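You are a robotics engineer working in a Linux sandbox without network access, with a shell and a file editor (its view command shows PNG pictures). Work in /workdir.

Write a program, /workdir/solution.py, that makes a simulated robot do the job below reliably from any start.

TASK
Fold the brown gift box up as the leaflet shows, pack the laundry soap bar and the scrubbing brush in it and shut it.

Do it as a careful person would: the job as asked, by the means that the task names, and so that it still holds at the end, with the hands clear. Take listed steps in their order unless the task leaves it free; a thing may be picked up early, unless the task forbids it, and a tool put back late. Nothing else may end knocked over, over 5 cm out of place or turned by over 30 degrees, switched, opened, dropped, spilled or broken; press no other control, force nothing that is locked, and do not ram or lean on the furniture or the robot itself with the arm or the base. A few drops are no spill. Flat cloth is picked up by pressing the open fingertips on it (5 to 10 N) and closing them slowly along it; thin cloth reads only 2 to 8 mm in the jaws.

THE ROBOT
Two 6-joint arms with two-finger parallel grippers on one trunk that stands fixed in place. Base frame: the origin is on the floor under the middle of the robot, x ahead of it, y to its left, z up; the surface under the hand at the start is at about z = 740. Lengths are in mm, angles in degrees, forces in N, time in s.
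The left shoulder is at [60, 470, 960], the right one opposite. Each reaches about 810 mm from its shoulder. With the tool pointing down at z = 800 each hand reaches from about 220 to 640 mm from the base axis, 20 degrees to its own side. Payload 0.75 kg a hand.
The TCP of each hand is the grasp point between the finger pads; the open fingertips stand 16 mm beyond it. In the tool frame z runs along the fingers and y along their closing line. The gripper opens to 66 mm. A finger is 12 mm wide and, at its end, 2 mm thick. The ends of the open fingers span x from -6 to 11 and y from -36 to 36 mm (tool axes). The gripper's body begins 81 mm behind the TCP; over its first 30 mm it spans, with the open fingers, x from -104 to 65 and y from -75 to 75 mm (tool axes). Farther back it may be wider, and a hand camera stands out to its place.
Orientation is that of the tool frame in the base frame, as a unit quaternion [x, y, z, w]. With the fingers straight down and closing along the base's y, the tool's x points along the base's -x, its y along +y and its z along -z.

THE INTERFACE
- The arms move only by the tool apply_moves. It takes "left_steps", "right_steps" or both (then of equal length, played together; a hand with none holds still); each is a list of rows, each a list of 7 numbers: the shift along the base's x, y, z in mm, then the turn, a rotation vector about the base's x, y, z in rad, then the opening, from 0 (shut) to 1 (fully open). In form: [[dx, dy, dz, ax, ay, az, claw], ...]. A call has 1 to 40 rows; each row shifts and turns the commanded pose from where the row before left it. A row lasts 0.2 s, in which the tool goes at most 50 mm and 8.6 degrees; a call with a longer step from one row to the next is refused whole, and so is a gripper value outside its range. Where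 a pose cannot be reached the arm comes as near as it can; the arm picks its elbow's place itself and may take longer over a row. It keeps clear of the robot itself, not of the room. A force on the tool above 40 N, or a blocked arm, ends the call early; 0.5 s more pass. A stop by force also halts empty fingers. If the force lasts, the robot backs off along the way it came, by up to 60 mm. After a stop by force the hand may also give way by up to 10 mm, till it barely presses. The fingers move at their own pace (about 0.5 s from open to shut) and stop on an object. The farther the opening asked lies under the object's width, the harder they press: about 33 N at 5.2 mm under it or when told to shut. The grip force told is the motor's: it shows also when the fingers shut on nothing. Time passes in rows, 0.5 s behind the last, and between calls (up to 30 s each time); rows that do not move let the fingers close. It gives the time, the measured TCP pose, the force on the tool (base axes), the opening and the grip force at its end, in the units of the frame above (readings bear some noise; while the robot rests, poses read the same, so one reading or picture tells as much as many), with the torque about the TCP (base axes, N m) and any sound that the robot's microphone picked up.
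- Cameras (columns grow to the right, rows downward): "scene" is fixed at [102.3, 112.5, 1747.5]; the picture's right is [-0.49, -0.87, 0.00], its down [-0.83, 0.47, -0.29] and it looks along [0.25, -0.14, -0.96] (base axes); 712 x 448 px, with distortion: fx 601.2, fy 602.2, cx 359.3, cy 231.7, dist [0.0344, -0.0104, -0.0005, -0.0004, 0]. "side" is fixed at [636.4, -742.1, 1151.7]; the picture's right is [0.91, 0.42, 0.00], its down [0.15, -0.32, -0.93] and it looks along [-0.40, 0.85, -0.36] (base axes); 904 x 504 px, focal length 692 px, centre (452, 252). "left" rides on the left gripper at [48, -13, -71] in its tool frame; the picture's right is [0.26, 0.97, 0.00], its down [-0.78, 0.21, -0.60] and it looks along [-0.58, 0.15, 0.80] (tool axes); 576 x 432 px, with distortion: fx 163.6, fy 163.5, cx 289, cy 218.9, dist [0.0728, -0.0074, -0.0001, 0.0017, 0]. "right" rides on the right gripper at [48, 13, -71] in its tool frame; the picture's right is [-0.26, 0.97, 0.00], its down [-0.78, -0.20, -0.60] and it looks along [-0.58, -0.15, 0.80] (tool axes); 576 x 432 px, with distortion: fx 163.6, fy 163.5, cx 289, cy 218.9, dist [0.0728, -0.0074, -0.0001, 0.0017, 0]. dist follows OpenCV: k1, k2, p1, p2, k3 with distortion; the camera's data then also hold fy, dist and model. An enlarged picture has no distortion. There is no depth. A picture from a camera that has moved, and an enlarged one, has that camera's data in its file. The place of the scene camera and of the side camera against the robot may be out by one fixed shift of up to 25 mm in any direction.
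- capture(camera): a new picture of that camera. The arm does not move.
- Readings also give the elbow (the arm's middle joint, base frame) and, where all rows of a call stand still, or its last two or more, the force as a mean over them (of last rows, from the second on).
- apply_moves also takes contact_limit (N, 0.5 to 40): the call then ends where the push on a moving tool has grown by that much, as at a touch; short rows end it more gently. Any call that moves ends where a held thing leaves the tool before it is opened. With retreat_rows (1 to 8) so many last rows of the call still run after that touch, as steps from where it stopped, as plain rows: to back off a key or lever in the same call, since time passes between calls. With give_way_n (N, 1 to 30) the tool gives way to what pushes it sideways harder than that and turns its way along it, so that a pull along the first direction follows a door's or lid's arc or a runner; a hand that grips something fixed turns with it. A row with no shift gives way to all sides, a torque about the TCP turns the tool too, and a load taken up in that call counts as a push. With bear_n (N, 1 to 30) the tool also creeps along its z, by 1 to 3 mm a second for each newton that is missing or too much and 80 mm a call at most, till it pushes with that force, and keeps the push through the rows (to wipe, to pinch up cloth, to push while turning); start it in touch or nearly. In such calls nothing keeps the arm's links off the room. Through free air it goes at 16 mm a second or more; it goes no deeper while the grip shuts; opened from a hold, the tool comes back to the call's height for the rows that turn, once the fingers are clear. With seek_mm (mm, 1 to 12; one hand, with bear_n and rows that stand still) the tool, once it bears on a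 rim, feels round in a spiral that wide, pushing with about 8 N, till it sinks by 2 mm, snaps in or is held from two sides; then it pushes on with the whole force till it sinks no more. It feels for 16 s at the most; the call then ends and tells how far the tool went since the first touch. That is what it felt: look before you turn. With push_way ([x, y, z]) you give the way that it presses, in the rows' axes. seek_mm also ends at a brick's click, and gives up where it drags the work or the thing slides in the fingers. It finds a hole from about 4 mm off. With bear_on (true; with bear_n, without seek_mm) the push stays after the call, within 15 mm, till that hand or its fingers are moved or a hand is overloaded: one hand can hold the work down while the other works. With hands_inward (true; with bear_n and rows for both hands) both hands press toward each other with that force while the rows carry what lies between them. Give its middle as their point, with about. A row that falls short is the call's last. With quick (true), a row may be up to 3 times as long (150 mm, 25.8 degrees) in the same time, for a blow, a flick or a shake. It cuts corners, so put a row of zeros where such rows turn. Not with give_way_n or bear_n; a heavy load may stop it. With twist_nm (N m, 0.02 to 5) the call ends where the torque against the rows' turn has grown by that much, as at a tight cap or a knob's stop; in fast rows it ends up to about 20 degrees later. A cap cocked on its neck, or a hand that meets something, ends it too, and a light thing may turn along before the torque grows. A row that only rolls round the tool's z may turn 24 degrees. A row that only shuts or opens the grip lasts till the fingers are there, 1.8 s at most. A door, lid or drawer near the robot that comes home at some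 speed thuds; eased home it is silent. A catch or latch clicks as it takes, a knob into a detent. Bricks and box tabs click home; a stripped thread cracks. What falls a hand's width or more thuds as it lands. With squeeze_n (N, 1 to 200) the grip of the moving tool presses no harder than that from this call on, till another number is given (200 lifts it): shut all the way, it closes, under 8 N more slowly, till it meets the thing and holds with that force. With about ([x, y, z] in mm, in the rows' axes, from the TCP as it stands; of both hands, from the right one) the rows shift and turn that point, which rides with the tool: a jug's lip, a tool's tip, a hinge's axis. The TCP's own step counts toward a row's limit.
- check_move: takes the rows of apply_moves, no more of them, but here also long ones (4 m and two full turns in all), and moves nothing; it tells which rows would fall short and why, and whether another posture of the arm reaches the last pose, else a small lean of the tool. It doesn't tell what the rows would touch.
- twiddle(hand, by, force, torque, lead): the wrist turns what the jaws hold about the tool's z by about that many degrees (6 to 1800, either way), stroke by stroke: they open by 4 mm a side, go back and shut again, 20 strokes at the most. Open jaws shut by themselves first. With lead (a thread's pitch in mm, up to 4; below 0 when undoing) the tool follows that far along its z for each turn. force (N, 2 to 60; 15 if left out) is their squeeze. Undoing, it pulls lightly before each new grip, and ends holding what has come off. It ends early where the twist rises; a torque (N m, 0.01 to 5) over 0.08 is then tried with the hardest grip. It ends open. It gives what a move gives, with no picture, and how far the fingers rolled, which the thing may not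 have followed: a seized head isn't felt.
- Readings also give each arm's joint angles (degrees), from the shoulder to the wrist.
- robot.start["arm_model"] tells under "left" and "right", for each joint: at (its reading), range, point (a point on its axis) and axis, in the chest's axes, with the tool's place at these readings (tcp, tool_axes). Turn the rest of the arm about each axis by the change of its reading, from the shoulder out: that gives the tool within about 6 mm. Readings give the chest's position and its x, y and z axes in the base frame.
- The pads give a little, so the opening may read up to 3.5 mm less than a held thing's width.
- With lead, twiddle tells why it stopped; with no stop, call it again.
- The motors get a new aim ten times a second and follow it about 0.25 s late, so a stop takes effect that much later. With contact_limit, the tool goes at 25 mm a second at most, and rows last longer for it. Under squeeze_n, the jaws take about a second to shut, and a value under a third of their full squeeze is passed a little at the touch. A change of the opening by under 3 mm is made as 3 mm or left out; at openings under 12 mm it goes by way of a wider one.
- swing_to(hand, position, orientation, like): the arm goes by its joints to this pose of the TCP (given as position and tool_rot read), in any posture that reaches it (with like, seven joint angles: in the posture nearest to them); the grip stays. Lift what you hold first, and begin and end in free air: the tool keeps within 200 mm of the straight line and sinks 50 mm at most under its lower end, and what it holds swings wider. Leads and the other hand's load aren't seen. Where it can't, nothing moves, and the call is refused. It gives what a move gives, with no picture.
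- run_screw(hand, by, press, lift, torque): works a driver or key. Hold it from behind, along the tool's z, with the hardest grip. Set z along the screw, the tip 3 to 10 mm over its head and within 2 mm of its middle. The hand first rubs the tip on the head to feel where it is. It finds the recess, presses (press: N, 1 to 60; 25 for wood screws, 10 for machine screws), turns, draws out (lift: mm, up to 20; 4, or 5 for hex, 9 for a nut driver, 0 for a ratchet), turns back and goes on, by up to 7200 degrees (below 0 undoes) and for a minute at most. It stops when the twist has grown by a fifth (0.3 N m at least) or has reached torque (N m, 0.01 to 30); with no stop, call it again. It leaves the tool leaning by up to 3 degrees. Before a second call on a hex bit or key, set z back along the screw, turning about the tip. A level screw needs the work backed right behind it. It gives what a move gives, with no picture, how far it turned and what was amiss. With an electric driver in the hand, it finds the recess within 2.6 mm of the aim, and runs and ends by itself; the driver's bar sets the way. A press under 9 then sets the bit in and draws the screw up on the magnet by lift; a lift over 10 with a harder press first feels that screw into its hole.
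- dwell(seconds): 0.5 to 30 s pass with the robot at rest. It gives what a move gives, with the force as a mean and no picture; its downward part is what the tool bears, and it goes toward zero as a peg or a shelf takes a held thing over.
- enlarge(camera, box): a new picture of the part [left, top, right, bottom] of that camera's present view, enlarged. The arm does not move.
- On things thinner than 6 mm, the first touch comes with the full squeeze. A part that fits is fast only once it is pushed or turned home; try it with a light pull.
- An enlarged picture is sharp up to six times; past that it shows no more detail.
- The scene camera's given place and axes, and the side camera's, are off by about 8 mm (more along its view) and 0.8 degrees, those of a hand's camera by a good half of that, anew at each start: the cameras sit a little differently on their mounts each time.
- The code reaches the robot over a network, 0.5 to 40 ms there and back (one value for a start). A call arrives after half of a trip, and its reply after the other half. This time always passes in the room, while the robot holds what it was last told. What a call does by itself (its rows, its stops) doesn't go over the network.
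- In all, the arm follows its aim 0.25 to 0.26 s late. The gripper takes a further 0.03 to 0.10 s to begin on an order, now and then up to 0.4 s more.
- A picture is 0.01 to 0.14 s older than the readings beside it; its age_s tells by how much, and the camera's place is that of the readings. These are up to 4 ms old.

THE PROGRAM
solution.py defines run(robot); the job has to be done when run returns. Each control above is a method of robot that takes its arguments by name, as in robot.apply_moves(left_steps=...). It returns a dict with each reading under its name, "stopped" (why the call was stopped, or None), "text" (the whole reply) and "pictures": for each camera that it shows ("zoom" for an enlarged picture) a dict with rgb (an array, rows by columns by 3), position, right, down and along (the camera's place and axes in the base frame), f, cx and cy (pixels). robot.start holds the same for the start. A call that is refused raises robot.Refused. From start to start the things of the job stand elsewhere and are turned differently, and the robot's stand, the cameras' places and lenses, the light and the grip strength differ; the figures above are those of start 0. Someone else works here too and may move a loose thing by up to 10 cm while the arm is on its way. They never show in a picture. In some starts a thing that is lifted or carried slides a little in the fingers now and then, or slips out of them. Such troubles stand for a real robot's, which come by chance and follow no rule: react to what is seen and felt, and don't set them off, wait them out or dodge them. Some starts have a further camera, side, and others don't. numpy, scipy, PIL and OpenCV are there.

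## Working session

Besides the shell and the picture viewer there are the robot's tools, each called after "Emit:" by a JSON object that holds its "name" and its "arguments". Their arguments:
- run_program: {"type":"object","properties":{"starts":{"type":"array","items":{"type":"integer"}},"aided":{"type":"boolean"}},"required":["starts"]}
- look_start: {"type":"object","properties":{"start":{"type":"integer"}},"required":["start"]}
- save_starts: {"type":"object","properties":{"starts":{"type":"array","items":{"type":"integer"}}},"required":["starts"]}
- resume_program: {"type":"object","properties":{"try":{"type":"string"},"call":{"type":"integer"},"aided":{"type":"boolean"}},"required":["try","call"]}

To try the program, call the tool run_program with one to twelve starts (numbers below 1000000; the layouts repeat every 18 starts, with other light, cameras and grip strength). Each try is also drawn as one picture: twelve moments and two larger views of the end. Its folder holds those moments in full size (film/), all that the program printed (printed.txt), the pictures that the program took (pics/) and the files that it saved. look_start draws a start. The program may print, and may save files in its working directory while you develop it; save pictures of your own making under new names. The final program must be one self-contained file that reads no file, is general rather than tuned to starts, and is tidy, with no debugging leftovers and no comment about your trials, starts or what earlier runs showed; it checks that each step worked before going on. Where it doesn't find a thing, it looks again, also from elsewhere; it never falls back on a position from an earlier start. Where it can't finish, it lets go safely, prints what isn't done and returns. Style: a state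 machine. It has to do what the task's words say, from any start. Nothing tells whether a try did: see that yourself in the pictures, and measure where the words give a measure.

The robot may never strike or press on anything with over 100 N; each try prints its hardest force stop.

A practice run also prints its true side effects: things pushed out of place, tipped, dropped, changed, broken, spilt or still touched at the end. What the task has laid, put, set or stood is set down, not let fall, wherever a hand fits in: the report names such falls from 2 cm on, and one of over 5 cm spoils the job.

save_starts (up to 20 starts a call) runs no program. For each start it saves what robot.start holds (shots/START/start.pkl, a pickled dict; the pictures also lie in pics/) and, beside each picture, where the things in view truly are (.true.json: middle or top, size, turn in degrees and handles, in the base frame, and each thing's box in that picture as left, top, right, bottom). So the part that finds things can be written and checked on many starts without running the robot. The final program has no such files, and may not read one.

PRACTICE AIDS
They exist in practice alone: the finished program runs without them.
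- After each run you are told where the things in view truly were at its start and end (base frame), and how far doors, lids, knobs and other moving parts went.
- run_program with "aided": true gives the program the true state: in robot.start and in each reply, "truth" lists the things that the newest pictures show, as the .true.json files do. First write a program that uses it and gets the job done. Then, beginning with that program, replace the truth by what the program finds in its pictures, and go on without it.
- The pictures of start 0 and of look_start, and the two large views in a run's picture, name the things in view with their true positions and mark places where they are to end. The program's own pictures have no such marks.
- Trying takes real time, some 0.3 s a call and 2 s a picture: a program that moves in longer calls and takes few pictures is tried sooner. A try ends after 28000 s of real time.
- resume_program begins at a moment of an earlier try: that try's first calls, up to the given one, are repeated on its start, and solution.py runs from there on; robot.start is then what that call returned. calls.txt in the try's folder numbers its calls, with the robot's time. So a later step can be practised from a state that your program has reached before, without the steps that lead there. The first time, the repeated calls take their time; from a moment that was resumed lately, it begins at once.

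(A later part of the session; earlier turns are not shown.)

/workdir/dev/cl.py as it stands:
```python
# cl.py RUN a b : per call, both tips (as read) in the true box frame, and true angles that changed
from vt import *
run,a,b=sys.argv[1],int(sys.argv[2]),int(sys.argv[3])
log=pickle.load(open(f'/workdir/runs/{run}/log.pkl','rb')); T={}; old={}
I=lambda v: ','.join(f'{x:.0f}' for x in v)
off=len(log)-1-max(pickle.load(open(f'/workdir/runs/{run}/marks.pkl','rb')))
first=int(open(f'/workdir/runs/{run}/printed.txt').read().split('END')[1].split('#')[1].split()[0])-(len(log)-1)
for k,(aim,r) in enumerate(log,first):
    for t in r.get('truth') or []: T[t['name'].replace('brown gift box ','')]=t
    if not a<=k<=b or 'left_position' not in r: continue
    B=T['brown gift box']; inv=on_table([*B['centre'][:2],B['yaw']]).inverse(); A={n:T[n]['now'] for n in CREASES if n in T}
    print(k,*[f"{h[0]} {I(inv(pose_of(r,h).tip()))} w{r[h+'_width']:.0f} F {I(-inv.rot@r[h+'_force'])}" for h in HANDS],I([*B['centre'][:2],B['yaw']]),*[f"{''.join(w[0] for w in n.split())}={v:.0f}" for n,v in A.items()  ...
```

View /workdir/runs/073_start49/film.png

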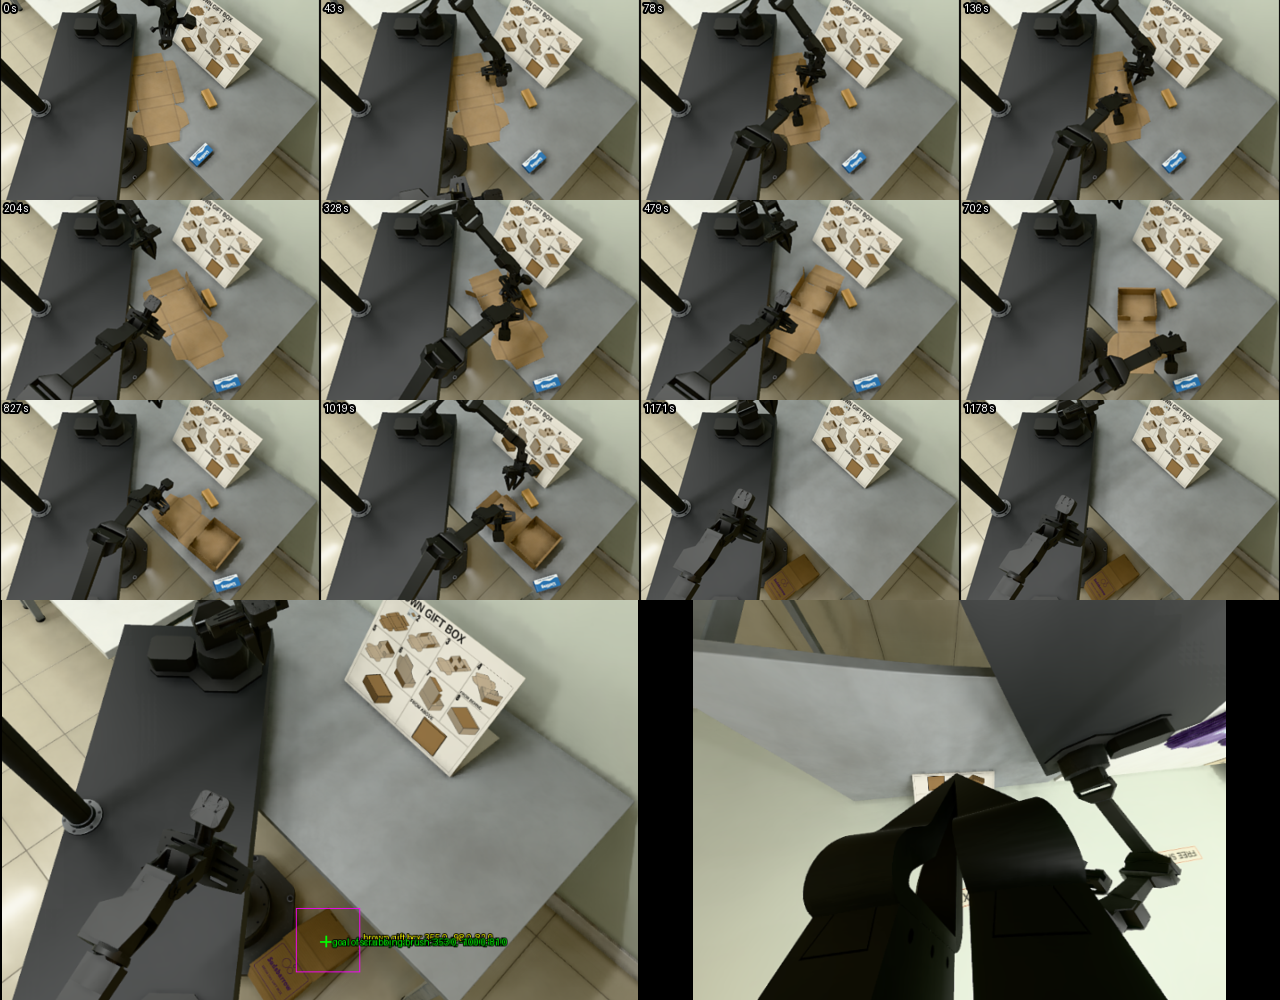

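```bash
cd /workdir; cat src/m6_slide.py
```

```text
# ---------------------------------------------------------------- moving the box and the things

class Carry(Step):
    """Moves the box over the table by one of its standing walls."""
    name = "box"
    touched = [*SIDES, *ROLL]
    OPENING = 36.0
    LIFT = 6.0

    def __init__(self, world, places):
        angles, ways = world.angles, []
        self.places = places
        motions = [world.box.inverse() @ on_table(place) for place in places[3::3]]
        walls = [side for side in SIDES if angles[side] > 65] + ["front wall"] * bool(angles["tabs"])
        for wall, offset, finger, lean, sideways in itertools.product(walls, (-38, 0, 38), (1, -1), (-10, 0, 10), SIDEWAYS):
            hinge = hinge_of(wall)
            point = hinge.point(angles[wall], 36, offset) + Y * 3.4 * (wall == "front wall")
            hold = tip_at(point, hinge.facing(finger, lean, sideways), self.OPENING)
            keys = [hold, *(hold.seen_from(motion) for motion in motions)]
            cost = (sideways / 30) ** 2 + (lean / 12) ** 2 + abs(offset) / 150
            ways.append(Way(cost, [keys[0].shifted(Z * 65), *keys, keys[-1].shifted(Z * 65)]))
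        self.work = Choice(ways, [(1, angles)], self.touched)

    def perform(self, job, plan):
        rig, hand, hold = job.rig, plan.hand, plan.way.keys[1]
        rig.go(hand, hold.seen_from(job.world.box), step=25)
        rig.settle(hand, within=2, tries=1)
        rig.go(hand, *[rig.aim[hand].opened(0)] * 4)
        path = [hold.seen_from(on_table(place)).opened(0).shifted(Z * self.LIFT) for place in self.places]
        job.expect_box(self.places[-1], doubt=25)
        rig.go(hand, *path, step=14, angle=4)
        rig.go(hand, path[-1].shifted(-Z * (self.LIFT - 2)))
        job.note("carried")
        here = rig.aim[hand].opened(self.OPENING)
        rig.go(hand, here, here, here.shifted(Z * 65), step=22)


class Drag(Step):
    """Slides the flat blank straight over the table, under one pressing fingertip."""
    name = "box"
    PRESS = 14.0

    def __init__(self, world, spots, shift):
        self.shift, along = shift, shift @ world.box.rot
        ways = [Way(way.cost, [*way.keys, *(key.shifted(along) for key in way.keys[::-1])], way.style)
                for way in anchor_ways(spots, (0, 15, 28, 38, 45))]
        self.work = Choice(ways, [(1, world.angles)])

    def surcharge(self, hand, way, world):
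        """The finger needs the table under it."""
        ends = world.edge.inverse()(world.box(way.style) + np.outer((0, 1), self.shift))
        return 0.0 if ends[:, 0].min() > 30 else np.inf

    def take_hold(self, job, plan):
        job.rig.press_on(plan.hand, plan.way.keys[1].seen_from(job.world.box), -self.PRESS * Z)
        job.expect_box(job.world.box.flat() + self.shift, doubt=15)

    def perform(self, job, plan):
        rig, hand, extra = job.rig, plan.hand, -self.PRESS * Z
        self.take_hold(job, plan)
        start, drag = rig.pose(hand).opened(0), unit(self.shift) * self.PRESS / 2
        for share in np.linspace(0, 1, int(np.linalg.norm(self.shift) / 22) + 2)[1:]:
            pose = start.shifted(self.shift * share)
            rig.go(hand, rig.sprung(hand, pose, extra + drag), step=8)
            level = pose.shifted(Z * (rig.pose(hand).tcp - pose.tcp)[2])
            sideways = capped((extra + 0.4 * rig.lag_force(hand, level)) * (1, 1, 0), 6)
            extra = sideways + Z * (extra[2] - 0.5 * (self.PRESS + rig.effort(hand)[2]))
            job.note("drag")
        rig.lift_off(hand, HOVER - 20)


class Fetch(Drag):
    """Slides a loose thing in the same way."""

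    def __init__(self, name, world, shift):
        self.name, self.touched, self.lay_at = name, [name], world.things[name]
        super().__init__(world, [world.box.inverse()(self.lay_at((x, 0, SIZES[name][2]))) for x in (0, -18, 18)], shift)

    def approach(self, plan, world):
        """Shut fingers would hide the thing from the camera."""
        return {plan.hand: plan.way.keys[0].seen_from(world.box).shifted(Z * 12).opened(JAW)}

    def look(self, job, plan):
        job.spot(self.name, plan.hand)
        job.rig.go(plan.hand, job.rig.aim[plan.hand].opened(0))

    def take_hold(self, job, plan):
        thing = job.world.things[self.name]
        job.rig.press_on(plan.hand, plan.way.keys[1].seen_from(job.world.box).shifted(thing.origin - self.lay_at.origin), -self.PRESS * Z)
        job.world.things[self.name] = Frame(thing.rot, thing.origin + self.shift)


def line_of_places(start, goal, count):
    return start + np.outer(np.linspace(0, 1, count), [*(goal - start)[:2], wrap(goal[2] - start[2])])


def plan_move(world, goal):
    """A step that takes the box to the goal, or as far toward it as one hand can, with its plan; or None."""
    here, standing = world.box.flat(), max(world.angles[side] for side in SIDES) > 65
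    for share in (1, 0.7, 0.45, 0.25):
        places = line_of_places(here, line_of_places(here, goal, 21)[int(20 * share)], 13)
        if standing:
            step = Carry(world, places)
        else:
            spots = lying(grid((-50, 0, 50), (-105, -40, 0, 40, 105, 205)), world.angles)
            step = Drag(world, spots, (places[-1] - here) * (1, 1, 0))
        plan = best_plan(step, world, TRIFLING)
        if plan and plan.cost < BEARABLE + 2:
            return step, plan
    return None


def rim_points(angles):
    """Points along the edges of all panels, in the box frame."""
    points = []
    for name, frame in panel_frames(angles).items():
        corners = np.pad(PANELS[name].outline, ((0, 0), (0, 1)))
        for a, b in zip(corners, np.roll(corners, 1, 0)):
            points.extend(frame(np.linspace(a, b, int(np.linalg.norm(b - a) / 40) + 1, endpoint=False)))
    return np.array(points)


def room_at(world, rim, places):
    """How much room the box has round it at each of these places, and before it would tip off the table."""
    c, s = cosd(places[:, 2:]), sind(places[:, 2:])
    points = np.vstack([rim, rim.mean(0)])
    points = np.stack([places[:, :1] + c * points[:, 0] - s * points[:, 1], places[:, 1:2] + s * points[:, 0] + c * points[:, 1],
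                       TABLE_Z + points[:, 2] + 0 * c], -1)
    middles = np.stack([points[:, -1], np.pad(places[:, :2], ((0, 0), (0, 1)))], 1)
    return np.minimum(world.distance(points, berth=0).min(1), world.edge.inverse()(middles)[..., 0].min(1) - 45)


def choose_place(world, now, later, most):
    """A place for the box where one of the steps `now` and as many as may be of `later` can be done; or None."""
    here, rim = world.box.flat(), rim_points(world.angles)
    least = min(12.0, room_at(world, rim, here[None])[0] - 1)
    turnable = max(world.angles[side] for side in SIDES) > 65

    def distance(places):
        return np.hypot(*(places - here).T[:2]) / 200 + abs(wrap(places[..., 2] - here[2])) / 60

    def burden(place, bound):
        there, total = replace(world, box=on_table(place)), distance(place)
        if total > bound or room_at(world, rim, line_of_places(here, place, 16)).min() < least:
            return np.inf
        if not any(plan_cost(step, there) < most for step in now):
            return np.inf
        for step, weight in later:
            total += weight * (plan_cost(step, there) - TRIFLING)
            if total > bound:
                return np.inf
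        for miss in ((9, 9, 2), (9, -9, -2), (-9, 9, -2), (-9, -9, 2)):
            total += 1.5 * all(plan_cost(step, replace(world, box=on_table(place + miss))) >= BEARABLE for step in now)
        return total if total < bound and plan_move(world, place) else np.inf

    def best_of(places, best, bound):
        places = places[room_at(world, rim, places) > 20]
        for place in places[np.argsort(distance(places))]:
            if (total := burden(place, bound)) < bound:
                best, bound = place, total
        return best, bound

    if turnable:
        coarse = itertools.product(range(300, 620, 45), range(-300, 301, 60), range(0, 360, 18))
    else:
        coarse = itertools.product(range(260, 640, 20), range(-320, 321, 30), here[2:])
    nudges = np.array(list(itertools.product((-22, 0, 22), (-30, 0, 30), (-9, 0, 9) if turnable else (0,))), float)
    best, bound = best_of(np.vstack([list(coarse), here + 2 * nudges]), None, np.inf)
    return None if best is None else best_of(best + nudges, best, bound)[0]


SLOTS = {"soap bar": np.array([33.0, 5.0, BOARD]), "brush": np.array([-33.0, 5.0, BOARD])}


@functools.cache
def grasps():
    """Ways to take a thing across its width, in its own frame. Two in a row differ by half a turn."""
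    ways = []
    for along, across, half in itertools.product(range(-42, 43, 7), (-12, -6, 0, 6, 12), (0, 180)):
        hold = tip_at(Z * 13, turn(Z, half) @ turn(X, across) @ turn(Y, along) @ tool_axes(-Z, Y), JAW)
        ways.append(Way((along / 35) ** 2 + (across / 12) ** 2, [hold.shifted(Z * 95), hold], len(ways) // 2))
    return Choice(ways, [])


def grasp_costs(name, hand, world, mind_box=True):
    """For each kind of grasp of a loose thing that this arm can reach, its cost and its way."""
    numbers, costs, balls = grasps().within_reach(hand, replace(world, box=world.things[name]), [name])
    if mind_box:
        costs = np.where((box_distance(world.box.inverse()(balls), world.angles) - ARM_RADII).min((1, 2)) > 3, costs, np.inf)
    return {grasps().ways[numbers[i]].style: (costs[i], grasps().ways[numbers[i]]) for i in np.argsort(-costs)}


def within_grasp(name, world):
    """Whether an arm could pick a loose thing up where it lies, if the box were out of the way."""
    return any(cost < 2.2 for hand in HANDS for cost, _ in grasp_costs(name, hand, world, mind_box=False).values())


def rim_of(name):
    """Points round the foot of a loose thing."""
    return np.array(list(itertools.product(np.linspace(-0.5, 0.5, 5), (-0.5, 0.5), [0.05]))) * SIZES[name]


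def room_beside(name, world, points):
    """How far points of a loose thing are from the box and all else on the table."""
    return min(world.distance(points, [name], berth=0).min(), box_distance(world.box.inverse()(points), world.angles).min())


def plan_fetch(name, world):
    """A step that drags a loose thing to where an arm can pick it up, with its plan; or None."""
    thing = world.things[name]
    for length, heading in itertools.product((60, 90, 120, 160, 200), range(0, 360, 20)):
        shift = turn(Z, heading) @ X * length
        swept = thing(rim_of(name)) + np.linspace(0.15, 1, 7)[:, None, None] * shift
        roomy = room_beside(name, world, swept) > 10 and room_beside(name, world, swept[-1]) > 28
        moved = replace(world, things={**world.things, name: Frame(thing.rot, thing.origin + shift)})
        if roomy and world.edge.inverse()(swept)[..., 0].min() > 15 and within_grasp(name, moved):
            step = Fetch(name, world, shift)
            if plan := best_plan(step, world, TRIFLING):
                return step, plan
    return None


@dataclass
class Load:
    """A thing between the fingers, with the pose in which it was taken and where it lay then."""
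    name: str
    hand: str
    taken_at: Pose
    lay_at: Frame

    def frame(self, rig):
        now = rig.pose(self.hand)
        return Frame(now.rot, now.tcp) @ Frame(self.taken_at.rot, self.taken_at.tcp).inverse() @ self.lay_at

    def is_held(self, rig):
        """By its width, or by its thickness if it has fallen on its side."""
        return SIZES[self.name][2] - 6 < rig.pose(self.hand).width < SIZES[self.name][1] + 7

    def check(self, rig):
        if not self.is_held(rig):
            raise Trouble(f"the {self.name} is not between the fingers")

    def set_down(self, job, pose):
        """Lowers the thing until it is borne, and opens the fingers just clear of it."""
        rig = job.rig
        rig.touch(self.hand, pose.opened(0))
        self.check(rig)
        here = rig.pose(self.hand)
        if here.tcp[2] - pose.tcp[2] > 9:
            raise Trouble(f"the {self.name} has come down on something")
        here = here.opened(here.width + 8)
        rig.go(self.hand, here, here, squeeze_n=200)
        job.load = None

    def put_back(self, job):
        rig = job.rig
        here = rig.pose(self.hand).opened(0)
        rig.go(self.hand, here.shifted(Z * max(0, self.taken_at.tcp[2] + 95 - here.tcp[2])), step=20)
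        travel(rig, job.world, {self.hand: self.taken_at.shifted(Z * 95).opened(0)}, laden=self.hand)
        self.set_down(job, self.taken_at)
        job.world.things[self.name] = self.lay_at


class Transfer(Step):
    """Picks a loose thing up across its width, and sets it down at a place given in the box frame."""
    SQUEEZE = 14.0

    def __init__(self, name, angles, place, known=None):
        self.name, self.touched, self.place = name, [name], place
        ways = [Way(0.0, [key.seen_from(place).opened(SIZES[name][1] + 6) for key in way.keys], way.style) for way in grasps().ways]
        self.work = Choice(ways, [(1, angles)])
        self.known = {} if known is None else known

    def grasp(self, hand, way, world):
        key = hand, *world.box.flat()
            self.known[key] = grasp_costs(self.name, hand, world) if self.name in world.things else {}
        return self.known[key].get(way.style, (np.inf, None))

    def surcharge(self, hand, way, world):
        return self.grasp(hand, way, world)[0]

    def approach(self, plan, world):
        self.pick = self.grasp(plan.hand, plan.way, world)[1]
        return {plan.hand: self.pick.keys[0].seen_from(world.things[self.name])}

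    def look(self, job, plan):
        job.spot(self.name, plan.hand)

    def pick_up(self, job, hand):
        rig = job.rig
        above, hold = (key.seen_from(job.world.things[self.name]) for key in self.pick.keys)
        rig.go(hand, above, hold.shifted(Z * 32), step=25)
        rig.settle(hand, within=2, tries=1)
        rig.go(hand, hold, step=12)
        if rig.pose(hand).tcp[2] - hold.tcp[2] > 11:
            raise Trouble(f"a finger has landed on the {self.name}")
        rig.settle(hand, within=4, tries=1)
        rig.go(hand, hold.opened(0), squeeze_n=self.SQUEEZE)
        job.note(f"gripped {rig.pose(hand).width:.1f}")
        job.load = Load(self.name, hand, rig.pose(hand), job.world.things.pop(self.name))
        job.load.check(rig)
        rig.go(hand, above.opened(0), step=20)
        job.load.check(rig)

    def put_down(self, job, plan):
        job.load.set_down(job, plan.way.keys[1].seen_from(job.world.box))
        job.world.things[self.name] = job.world.box @ self.place

    def perform(self, job, plan):
        rig, hand = job.rig, plan.hand
        self.pick_up(job, hand)
        travel(rig, job.world, {hand: plan.way.keys[0].seen_from(job.world.box).opened(0)}, laden=hand)
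        job.load.check(rig)
        self.put_down(job, plan)
        rig.go(hand, rig.aim[hand].shifted(Z * 95), step=22)


class Pack(Transfer):
    """Sets a loose thing down in its half of the box."""

    def __init__(self, name, angles):
        super().__init__(name, angles, Frame(turn(Z, 90), SLOTS[name]))
        self.result = {name: 1}

    def put_down(self, job, plan):
        job.load.set_down(job, plan.way.keys[1].seen_from(job.glance(plan.hand)))
        job.expect(self.result)


def from_work(points):
    """How far points lie from the middle of the place that both arms reach well."""
    return np.linalg.norm(points[..., :2] - (440, 20), axis=-1)


def plan_park(name, world):
    """A step that sets a loose thing down well away from the work, with its plan; or None."""
    thing, known = world.things[name], {}
    spots = np.array(list(itertools.product(range(240, 740, 16), range(-560, 561, 16), [TABLE_Z])))
    depth, along, _ = world.edge.inverse()(spots).T
    inboard = np.min([depth, along - world.ends[0], world.ends[1] - along], 0)
    spots = spots[(inboard > 46) & (from_work(spots) > from_work(thing.origin) + 40)]
    order = np.argsort(0.1 * np.linalg.norm(spots - thing.origin, axis=1) - np.minimum(from_work(spots), 400))
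    hands = [hand for hand in HANDS if any(cost < EASY for cost, _ in grasp_costs(name, hand, world).values())]
    for spot, hand, aslant in itertools.product(spots[order], hands, (0, 180, 30, 210, -30, 150)):
        way = (spot - SHOULDER[hand])[:2]
        place = on_table([*spot[:2], np.degrees(np.arctan2(*way[::-1])) + aslant])
        if 260 < np.hypot(*way) < 665 and room_beside(name, world, place(rim_of(name))) > 22:
            step = Transfer(name, world.angles, world.box.inverse() @ place, known)
            if (plan := best_plan(step, world, TRIFLING)) and plan.cost < EASY - 0.5:
                return step, plan
    return None
```

```bash
cd /workdir; python3 dev/cl.py 073_start49 868 880 | cut -c1-260; head -12 runs/073_start49/printed.txt | cut -c1-250; grep -E "^==" runs/073_start49/printed.txt | cut -c1-150
```

```text
868 l -45,296,115 w0 F -2,0,-2 r -30,-69,101 w0 F 2,4,-2 374,27,-13 fw=90 wt=93 iw=86 bw=26 l=-1 lf=50 ls=91 lfe=90 lbe=88 llw=92 rs=90 rfe=90 rbe=89 rlw=96
869 l -45,296,115 w0 F -1,-0,-3 r -31,-70,72 w0 F -1,-1,-1 374,27,-13
870 l -45,296,114 w0 F -0,-0,-2 r -30,-69,62 w0 F 1,2,-4 374,27,-13
871 l -45,296,114 w0 F -0,-0,-2 r -29,-68,62 w0 F 2,4,-9 374,27,-13
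872 l -45,296,114 w0 F -1,-1,-3 r -29,-68,61 w0 F -0,-1,-15 374,27,-13
874 l -34,300,53 w0 F 4,1,-2 r -29,-68,61 w0 F -2,-0,-15 374,27,-13
875 l -28,-4,139 w0 F 5,-5,-2 r -29,-68,61 w0 F -2,-1,-15 374,27,-13 bw=90 l=45 lbe=90
876 l -21,68,139 w0 F 4,-4,-1 r -30,-49,102 w0 F 0,-0,5 349,-45,-12 fw=90 l=34
877 l -17,65,106 w0 F -1,-1,-4 r -30,-49,102 w0 F -0,-0,6 349,-46,-12 l=45
878 l -17,65,106 w0 F -2,-1,-3 r -30,-48,103 w0 F 2,5,2 349,-46,-12 l=46
880 l -18,53,104 w0 F 0,-3,-5 r -40,-32,92 w0 F 3,7,-3 348,-34,-16 bw=85 l=38
   edge 164,140,40 -1196,-284 leaflet 528,356,40
   done t=5 #4 (284,198,-167)  p bar=520,-171,754,-135,0 brush=571,114,755,113,0 | err -5,4,0 
   edge 124,124,45 -692,-336 leaflet 524,356,41 soap bar 516,-160,45 brush 568,120,105
#### CLEAR t=5 #4 (284,198,-167)  p bar=520,-171,754,-135,0 brush=571,114,755,113,0 cpu 2
== Transfer soap bar right cost 0.4 z -4,-0,-9 tip -224,556,13
   spot 524,-164,45 true 520,-171,754,-135
   TROUBLE a finger has landed on the soap bar t=12 #9 (284,198,-167)  p bar=576,-199,754,-139,0
   done t=17 #15 (284,198,-167)  p bar=576,-199,754,-139,0 brush=571,114,755,113,0 | err -3,3,0 
== Transfer soap bar right cost 0.7 z -2,-1,-10 tip -223,555,13
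   spot 576,-192,39 true 576,-199,754,-139
   TROUBLE the soap bar has been moved t=21 #18 (284,198,-167) 
   done t=26 #24 (284,198,-167)  p bar=576,-199,754,-139,0 brush=571,114,755,113,0 | err -3,3,0 
== Transfer soap bar right cost 0.4 z -4,-0,-9 tip -224,556,13
== Transfer soap bar right cost 0.7 z -2,-1,-10 tip -223,555,13
== Nick left side left cost 0.0 z 1,0,-10 tip -121,0,3
== Fold left side left cost 2.4 z 4,2,-9 tip -152,49,11 anchor 20,100,3 -0,-5,-9
== Fold left side left cost 2.5 z 4,2,-9 tip -114,49,51 anchor 20,100,3 -0,-5,-9
== Fold left side left cost 2.5 z 4,2,-9 tip -114,49,51 anchor 20,100,3 -0,-5,-9
== Transfer soap bar right cost 0.4 z -4,-0,-9 tip -219,563,13
== Move to 413,90,207 cpu 25
== Carry box left cost 0.3 z 0,0,-10 tip -93,-38,37
== Nick right side left cost 0.4 z -1,0,-10 tip 121,0,3
== Fold right side right cost 3.3 z -3,-5,-8 tip 154,52,10 anchor -20,0,3 2,1,-10
== Fold right side right cost 1.3 z -4,-2,-9 tip 114,51,51 anchor -45,0,3 1,2,-10
== TuckEar right back ear right cost 2.2 z -2,-3,-9 tip 106,105,20 anchor -25,0,3 2,1,-10
== TuckEar left front ear left cost 2.7 z 2,0,-10 tip -98,-89,23 anchor 50,105,3 -2,-1,-10
== Move to 358,35,-173 cpu 51
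== Carry box left cost 0.6 z 0,2,-10 tip -103,-38,36
== TuckEar left back ear right cost 1.7 z -0,-3,-9 tip -93,112,16 anchor 25,-50,3 0,3,-10
== StandSide left side left cost 2.3 z 3,4,-9 tip -113,-32,49 anchor 45,0,3 -0,-3,-10
== Move to 390,120,153 cpu 66
== Carry box left cost 0.8 z 0,2,-10 tip -92,-38,37
== TuckEar right front ear left cost 2.6 z -1,2,-10 tip 108,-83,17 anchor -0,105,3 1,-2,-10
== StandSide right side left cost 2.8 z -3,5,-8 tip 113,-2,48 anchor -20,100,3 -1,-2,-10
== Nick inner wall left cost 0.5 z 0,1,-10 tip 0,-169,3
== Move to 390,60,180 cpu 82
== Carry box left cost 0.2 z 0,0,-10 tip 90,0,37
== RaiseFront front wall left cost 0.7 z 0,4,-9 tip 0,-198,10 anchor 0,45,3 -0,-5,-9
== RollOver inner wall left cost 2.3 z 0,4,-9 tip -52,-193,52 anchor -55,120,3 -2,-1,-10
== SeatTabs tabs left cost 0.0 z 0,0,-10 tip 25,-71,61
== Nick left lid wing right cost 2.8 z 1,-2,-10 tip -112,211,3
== Move to 570,-120,54 cpu 102
== Carry box right cost 3.9 z -2,-6,-8 tip -92,38,37
== Nick lid flap right cost 0.9 z 2,-1,-10 tip -41,302,3
== Fold left lid wing right cost 1.1 z 3,4,-9 tip -140,220,10 anchor 72,245,3 -1,-2,-10
== Nick lid flap right cost 1.5 z 2,-1,-10 tip -41,302,3
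== Nick right lid wing left cost 2.0 z -1,-2,-10 tip 112,236,3
== Fold lid flap left cost 2.3 z -4,-3,-9 tip 42,328,10 anchor -30,192,3 2,1,-10
== Nick right lid wing left cost 2.9 z -1,-4,-9 tip 112,236,3
== Nick right lid wing left cost 3.6 z -1,-4,-9 tip 112,236,3
== Fold right lid wing left cost 1.8 z -4,-3,-8 tip 141,237,11 anchor -25,185,3 2,1,-10
== Fold right lid wing left cost 2.3 z -5,-3,-8 tip 139,238,13 anchor -25,185,3 3,0,-10
== Move to 367,30,351 cpu 119
== Carry box right cost 2.1 z 4,0,-9 tip -38,-73,37
== RaiseBack back wall left cost 2.0 z 1,-5,-9 tip -83,190,34 anchor 55,-12,3 0,4,-9
== Pack soap bar right cost 0.6 z 1,4,-9 tip 33,5,16
== Pack brush left cost 1.3 z -1,-5,-9 tip -33,5,16
== ShutLid lid left cost 2.2 z -0,-7,-7 tip -36,300,57 anchor -36,-71,61 -1,7,-7
```

```bash
cd /workdir; cat src/m7_job.py src/m8_states.py
```

```text
# ---------------------------------------------------------------- what is still to be folded

def across_from(side):
    return grid(-PANELS[side].out[0] * np.array([20, 45, 70]), (-100, -50, 0, 50, 100))


def ears_of(side):
    return [ear for ear in EARS if PANELS[ear].parent == side]


def short_of(angles, name, goal, kind):
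    """Whether a crease needs a step of this kind. The goal is eased once the step has been repeated."""
    return angles[name] < goal - 2.5 * max(0, angles.get((kind, name), 0) - 1)


def side_steps(angles):
    steps = []
    for name in SIDES:
        if angles[name] < 5:
            steps.append(Nick(name, angles, (-40, 0, 40)))
        elif short_of(angles, name, 86, Fold) and max(angles[ear] for ear in ears_of(name)) < 30:
            steps.append(Fold(name, angles, (-50, 0, 50), across_from(name)))
    return steps


def ear_steps(angles):
    steps = []
    for side in SIDES:
        ears = [TuckEar(ear, angles) for ear in ears_of(side) if short_of(angles, ear, 80, TuckEar)]
        steps += ears or [StandSide(side, angles, across_from(side))] * short_of(angles, side, 83, StandSide)
    return steps


def front_steps(angles):
    if angles["tabs"]:
        return [] if angles.get("seated") else [SeatTabs(angles)]
    if angles["front wall"] > 30:
        leaning = [side for side in SIDES if short_of(angles, side, 83, StandSide)]
        return [StandSide(side, angles, across_from(side)) for side in leaning] or [RollOver(angles)]
    if edge_of("inner wall", angles)[2] > 6:
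        return [RaiseFront(angles)]
    return [Nick("inner wall", angles, (-15, 0, 15))]


def lid_edge_steps(angles):
    steps, angles = [], {**angles, "back wall": 0.0, "lid": 0.0}
    for name in (*WINGS, "lid flap"):
        out = PANELS[name].out
        offsets = np.array([210.0, 222.0, 235.0]) * out[0] if name in WINGS else (-40, 0, 40)
        if angles[name] < 5:
            steps.append(Nick(name, angles, offsets))
        elif name in WINGS and short_of(angles, name, 88, Fold):
            spots = grid(-out[0] * np.array([0, 25, 50, 72]), (185, 215, 245))
            steps.append(Fold(name, angles, offsets, spots, top=175.0, press=22.0))
        elif short_of(angles, name, 42, Fold):
            steps.append(Fold(name, angles, offsets, grid((-60, -30, 0, 30, 60), (192, 207, 222)), top=104.0, press=0.0))
    return steps


def back_steps(angles):
    slope = angles["back wall"] + angles["lid"]
    return [RaiseBack(angles)] if short_of({**angles, "back wall": slope}, "back wall", 17, RaiseBack) else []


def pack_steps(angles):
    return [Pack(name, angles) for name in SIZES if not angles[name]]


def lid_steps(angles):
    if angles["back wall"] + angles["lid"] > 170:
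        return []
    return [RaiseBack(angles, [wing]) for wing in WINGS if angles.get(f"{wing} splayed")] or back_steps(angles) or [ShutLid(angles)]


STAGES = [side_steps, ear_steps, front_steps, lid_edge_steps, back_steps, pack_steps, lid_steps]


def steps_ahead(stage, angles):
    """The steps that will be needed in this stage and the next ones, each with its weight in choosing a place."""
    ahead, stages = [], STAGES[STAGES.index(stage):]
    for weight, wanted in zip((1.0, 0.3, 0.3) if stage is back_steps else (1.0, 0.3), stages):
        while steps := wanted(angles):
            ahead += [(step, weight) for step in steps]
            for step in steps:
                angles = {**angles, **step.result}
    return ahead


def lookout(hand, target, distance):
    """A pose in which the hand's camera has a point on the table well in view, from the side of its own shoulder.

    The hand leans as much as it can without the wrist coming straight.
    """
    heading = (target - SHOULDER[hand]) * (1, 1, 0)
    most = np.degrees(np.arcsin(np.clip((np.linalg.norm(heading) - 215) / (distance + WRIST_TO_TCP), 0.1, 0.72)))
    for lean in np.arange(most, 0, -1.5):
        ahead = unit(heading) * sind(lean) - Z * cosd(lean)
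        tcp = target - ahead * distance
        tcp -= unit(heading) * max(0, np.linalg.norm((tcp - ahead * WRIST_TO_TCP - SHOULDER[hand])[:2]) - 500)
        pose = Pose(tcp, tool_axes(ahead, np.cross(Z, heading)), 0.0)
        if posture(hand, pose)[4] > 21:
            break
    return pose


def alike(one, other, shift, degrees):
    """Whether two places of a loose thing differ by less than this. Its ends are not told apart."""
    return np.linalg.norm(one.origin - other.origin) < shift and abs(one.rot[:, 0] @ other.rot[:, 0]) > cosd(degrees)


class Job:
    def __init__(self, robot):
        self.rig, self.sight = Rig(robot), Sight()
        self.world = self.scene = self.load = None
        self.doubtful, self.failed_looks = [], 0
        self.done = {"tabs": 0, **dict.fromkeys(SIZES, 0)}

    def view(self, source, picture=None, hidden=()):
        """A picture with the robot left out of it, and so are what it carries and the loose things named."""
        rig = self.rig
        view = View(source, picture or rig.picture(source), rig.reading(source) if source in HANDS else None)
        view.camera = self.sight.camera(view)
        balls = [arm_balls(hand, *vars(rig.pose(hand)).values()) for hand in HANDS]
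        things = {name: self.world.things[name] for name in hidden}
        if self.load:
            things[self.load.name] = self.load.frame(rig)
        blocks = [(frame, block(name).min(0) - 6, block(name).max(0) + 6) for name, frame in things.items()]
        view.mask(np.vstack(balls), np.tile(ARM_RADII, 2), [(Frame(np.eye(3), np.zeros(3)), *map(np.array, PLATFORM)), *blocks])
        return view

    def close_up(self):
        """An enlarged view of the box from the scene camera."""
        size = np.array(self.scene.maps.shape[1::-1])
        pixels = self.scene.project(self.world.box(np.vstack(slabs(self.world.angles))))
        half = max(np.ptp(pixels, axis=0) / size * 0.5 + 0.07)
        if half > 0.42:
            return self.view("scene")
        middle = np.clip((pixels.min(0) + pixels.max(0)) / 2, half * size, (1 - half) * size)
        return self.view("scene", self.rig.enlarged("scene", [*(middle - half * size), *(middle + half * size)]))

    def adopt(self):
        """Takes over what the sight has made of the last views."""
        self.done["tabs"] = int("click" in self.rig.heard)
        for name in ROLL if self.done["tabs"] else ():
            self.sight.assume_angle(name, 90.0, 0.5)
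        self.world = replace(self.world, box=self.sight.box, angles={**self.sight.angles, **self.done})
        for hand in HANDS:
            self.rig.recalibrate(self.sight.calibration(hand))

    def grounds(self, views):
        """The views laid onto the table, less the box and, where they are known, the leaflet and the floor."""
        world, grounds = self.world, [Ground(view) for view in views]
        for ground in grounds:
            ground.leave_out([world.box(corners) for corners in slabs(world.angles)])
            if world.edge:
                ground.leave_out([world.leaflet(LEAFLET)], 16)
                ground.known &= (ground.cells - world.edge.origin[:2]) @ world.edge.rot[:2, 0] > 0
        return grounds

    def see_room(self, views):
        """Finds the table's edge and the leaflet."""
        world, near = self.world, self.world.box.flat()
        world.edge = None
        grounds = self.grounds(views)
        world.edge, world.ends = find_table(grounds)
        world.leaflet = find_leaflet(grounds, world.edge, near)[1]

    def unpacked(self):
        return [name for name in SIZES if not self.done[name]]

    def missing(self):
        return [name for name in self.unpacked() if name not in self.world.things]

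    def see_things(self, views, names):
        """Looks for these loose things."""
        grounds, things = self.grounds(views) if names else [], self.world.things
        for ground in grounds:
            ground.known &= ground.cells[..., 0] > PLATFORM[1][0] + 15
        for name in sorted(self.unpacked(), key=lambda name: name in names):
            fit, frame = find_thing(name, grounds, self.world.box.flat(), 700) if name in names else (0, None)
            if fit > 0.36:
                things[name] = frame
            for ground in grounds if name in things else ():
                ground.leave_out([things[name](block(name))], 4)

    def first_look(self):
        views = [self.view(source, self.rig.robot.start["pictures"][source]) for source in ("scene", *HANDS)]
        for view in views[1:]:
            self.sight.see_fingers(view)
        self.sight.search_box(views, np.array([400.0, 0.0, 0.0]), 450, 180)
        self.sight.refine(views, rounds=9)
        self.scene, self.world = views[0], World(self.sight.box, None, None, {}, self.sight.angles)
        self.adopt()
        self.see_room(views)
        self.see_things(views, SIZES)

    def look_round(self, target, distance):
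        """Draws both hands back to where their cameras see a point. After a failure they look from elsewhere."""
        aside = 70 * turn(Z, 130 * self.failed_looks)[:, 0] * bool(self.failed_looks)
        travel(self.rig, self.world, {hand: lookout(hand, target + aside, distance + 50 * (self.failed_looks % 2)) for hand in HANDS})
        return [*map(self.view, HANDS)]

    def survey(self, wide=False):
        """Looks at the box with the hands' cameras and the scene camera, and returns the views."""
        world, wide = self.world, wide or self.failed_looks > 0
        doubtful = [name for name in self.doubtful if not (name in ROLL and self.done["tabs"])]
        corners = [corners for name, corners in zip(PANELS, slabs(world.angles)) if name in doubtful or not doubtful]
        views = self.look_round(world.box(np.vstack(corners).mean(0) * (0.7, 0.7, 0)), 420 if wide else 300)
        views.insert(0, self.view("scene") if wide else self.close_up())
        self.failed_looks += 1
        self.sight.track(views, doubtful)
        self.doubtful, self.failed_looks = [], 0
        self.adopt()
        self.see_things(views, self.missing())
        return views

    def look_for_missing(self):
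        """Looks over one part of the table after another until no loose thing is missing."""
        for target in ((420, -280), (420, 280), (600, -100), (300, 0)):
            if self.missing():
                self.see_things([*self.look_round(np.array([*target, TABLE_Z]), 400), self.view("scene")], self.missing())

    def glance(self, hand, slid=1.0):
        """Makes sure from close by that the box is where it was, and learns how the hand stands to it."""
        sight, views = self.sight, [self.view(hand, hidden=self.world.things)]
        sight.loosen(slid)
        if not any(sight.try_refine(views, doubt=doubt) for doubt in (2.5, 6.5)):
            if not sight.try_refine([self.close_up(), self.view(OTHER[hand])], least=0.5):
                raise Trouble("the box is not where it was")
            any(sight.try_refine(views, doubt=doubt, least=least) for doubt, least in ((14, 0.5), (2.5, 0.2)))
        self.adopt()
        return self.world.box

    def expect(self, angles, doubt=6.0):
        for name, angle in angles.items():
            if name in CREASES:
                self.sight.assume_angle(name, angle, doubt)
            else:
                self.done[name] = angle
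        self.adopt()

    def expect_box(self, place, doubt):
        self.sight.assume(Sight.PART["box"], place, (doubt / 2, doubt / 2, doubt / 5))

    def spot(self, name, hand):
        """Looks at a loose thing from above it, and makes sure that it is still where it was."""
        things, grounds = self.world.things, self.grounds([self.view(hand)])
        before = things.pop(name)
        grounds[0].leave_out([frame(block(other)) for other, frame in things.items()], 4)
        fit, frame = find_thing(name, grounds, before.flat(), 130)
        if fit < 0.3:
            raise Trouble(f"the {name} is no longer there")
        things[name] = frame if frame.rot[:, 0] @ before.rot[:, 0] > 0 else frame @ Frame(turn(Z, 180), np.zeros(3))
        if not alike(frame, before, 20, 15):
            raise Trouble(f"the {name} has been moved")

    def parked(self, hand):
        return Pose(*arm_forward(hand, PARKED[hand])[:2], 0.0)

    def carry_out(self, step, plan):
        goals = step.approach(plan, self.world)
        travel(self.rig, self.world, {OTHER[plan.hand]: self.parked(OTHER[plan.hand]), **goals})
        self.rig.settle(*goals, within=3, tries=1)
        step.look(self, plan)
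        self.doubtful = [name for name in step.result if name in CREASES]
        self.world.failed += tuple(goals.items())
        step.perform(self, plan)
        self.expect({**step.result, (type(step), step.name): self.done.get((type(step), step.name), 0) + 1})
        self.survey()
        if step.worked(self.world.angles):
            self.world.failed = ()

    def withdraw(self):
        """Takes the load off the hands, and draws them back and up from whatever they touch. One that pins the box goes last."""
        rig = self.rig
        if self.load and self.load.is_held(rig):
            self.load.put_back(self)
        self.load = None
        for hand in sorted(HANDS, key=lambda hand: -rig.effort(hand)[2]):
            here = rig.pose(hand)
            if here.tcp[2] < TABLE_Z + 170:
                loose = here.opened(min(JAW, here.width + 14))
                back = loose.shifted(Z * 12 - here.rot[:, 2] * 30)
                rig.go(hand, loose, squeeze_n=200)
                rig.go(hand, back, back.shifted(Z * 70), step=15)

    def move_box(self, goal):
        for _ in range(3):
            if move := plan_move(self.world, goal):
                self.carry_out(*move)
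            off = self.world.box.flat() - goal
            if not move or np.hypot(*off[:2]) < 14 and abs(wrap(off[2])) < 5:
                return

    def clear_away(self, within):
        """Takes away one of the loose things that lie this near to the work. False if there is none that can be."""
        near = [name for name, frame in self.world.things.items() if from_work(frame.origin) < within]
        for name in sorted(near, key=lambda name: not within_grasp(name, self.world)):
            if not within_grasp(name, self.world) and (move := plan_fetch(name, self.world)):
                self.carry_out(*move)
            if move := plan_park(name, self.world):
                self.carry_out(*move)
                return True
        return False

    def make_way(self, stage, steps):
        """Moves the box to where one of the steps can be done, or else a loose thing that is in the way."""
        later = steps_ahead(stage, self.world.angles)
        place = choose_place(self.world, steps, later, EASY)
        if place is None and stage is not pack_steps and self.clear_away(360):
            return
        if place is None and (place := choose_place(self.world, steps, later, BEARABLE - 0.2)) is None:
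            raise Trouble("no place on the table suits the next step")
        self.move_box(place)

    def advance(self, stage):
        """Does one step of a stage, or something that makes one possible. True once the stage is complete."""
        steps = stage(self.world.angles)
        plans = [(plan, step) for step in steps if (plan := best_plan(step, self.world)) and plan.cost < BEARABLE]
        loose = [step.name for step in steps if isinstance(step, Pack)]
        if plans:
            plan, step = min(plans, key=lambda pair: pair[0].cost)
            self.carry_out(step, plan)
        elif loose and self.missing():
            raise Trouble(f"the {self.missing()[0]} is not to be seen")
        elif loose and not any(within_grasp(name, self.world) for name in loose):
            if not (move := plan_fetch(loose[0], self.world)):
                del self.world.things[loose[0]]
                raise Trouble(f"the {loose[0]} is out of reach")
            self.carry_out(*move)
        elif steps:
            self.make_way(stage, steps)
        return not steps


# ---------------------------------------------------------------- the state machine

class State(enum.Enum):
    LOOK = "find the box, the soap bar and the brush"
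    CLEAR = "make room for the work"
    SIDES = "raise the sides"
    EARS = "turn the ears in"
    FRONT = "roll the front wall over the ears and lock its tabs"
    LID_EDGES = "fold the lid's wings and flap"
    BACK = "raise the back wall"
    PACK = "pack the soap bar and the brush"
    SHUT = "shut the lid"
    CHECK = "see that the lid stays shut"
    DONE = "end"
    RECOVER = "draw the hands back and look again"
    GIVE_UP = "let go and tell what is not done"


AGENDA = list(State)[:list(State).index(State.DONE) + 1]
STAGE_OF = dict(zip(AGENDA[2:], STAGES))


class Machine:
    """Goes through the agenda. Each turn does one step and looks at its outcome; a trouble leads by way of RECOVER."""
    MOST_TURNS = 30
    MOST_TROUBLES = 10

    def __init__(self, job):
        self.job, self.state, self.task = job, State.LOOK, State.LOOK
        self.turns, self.troubles = collections.Counter(), collections.Counter()
        self.last_trouble = None

    def onward(self):
        return AGENDA[AGENDA.index(self.state) + 1]

    def look(self):
        if not self.job.world:
            self.job.first_look()
        views = self.job.survey(wide=True)
        self.job.see_room(views)
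        self.job.see_things(views, SIZES)
        self.job.look_for_missing()
        return self.onward()

    def clear(self):
        return self.state if self.troubles[self.state] < 4 and self.job.clear_away(250) else self.onward()

    def work(self):
        return self.onward() if self.job.advance(STAGE_OF[self.state]) else self.state

    def check(self):
        self.job.rig.wait(5)
        self.job.survey()
        return State.SHUT if lid_steps(self.job.world.angles) else self.onward()

    def recover(self):
        self.job.withdraw()
        self.job.survey()
        self.job.look_for_missing()
        return self.task

    def turn(self):
        """Handles the present state, and returns the next."""
        handlers = {State.LOOK: self.look, State.CLEAR: self.clear, State.CHECK: self.check, State.RECOVER: self.recover}
        if self.state is not State.RECOVER:
            self.task = self.state
        self.turns[self.task] += 1
        if self.turns[self.task] > self.MOST_TURNS or self.troubles[self.task] > self.MOST_TROUBLES:
            return State.GIVE_UP
        try:
            return handlers.get(self.state, self.work)()
        except (Trouble, ValueError, LookupError) as trouble:
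            self.note_trouble(trouble)
            return State.RECOVER if self.job.world else State.LOOK

    def note_trouble(self, trouble):
        self.troubles[self.task] += 1
        self.last_trouble = trouble

    def give_up(self):
        try:
            self.job.withdraw()
        except Trouble as trouble:
            print(f"The hands could not be drawn back: {trouble}")
        left = "; ".join(state.value for state in AGENDA[AGENDA.index(self.task):-1])
        print(f"Not done: {left}. Last trouble: {self.last_trouble or 'the steps had no effect'}")

    def run(self):
        while self.state not in (State.DONE, State.GIVE_UP):
            self.state = self.turn()
        if self.state is State.GIVE_UP:
            self.give_up()
        else:
            print("The box is folded, packed and shut.")


def run(robot):
    Machine(Job(robot)).run()
```

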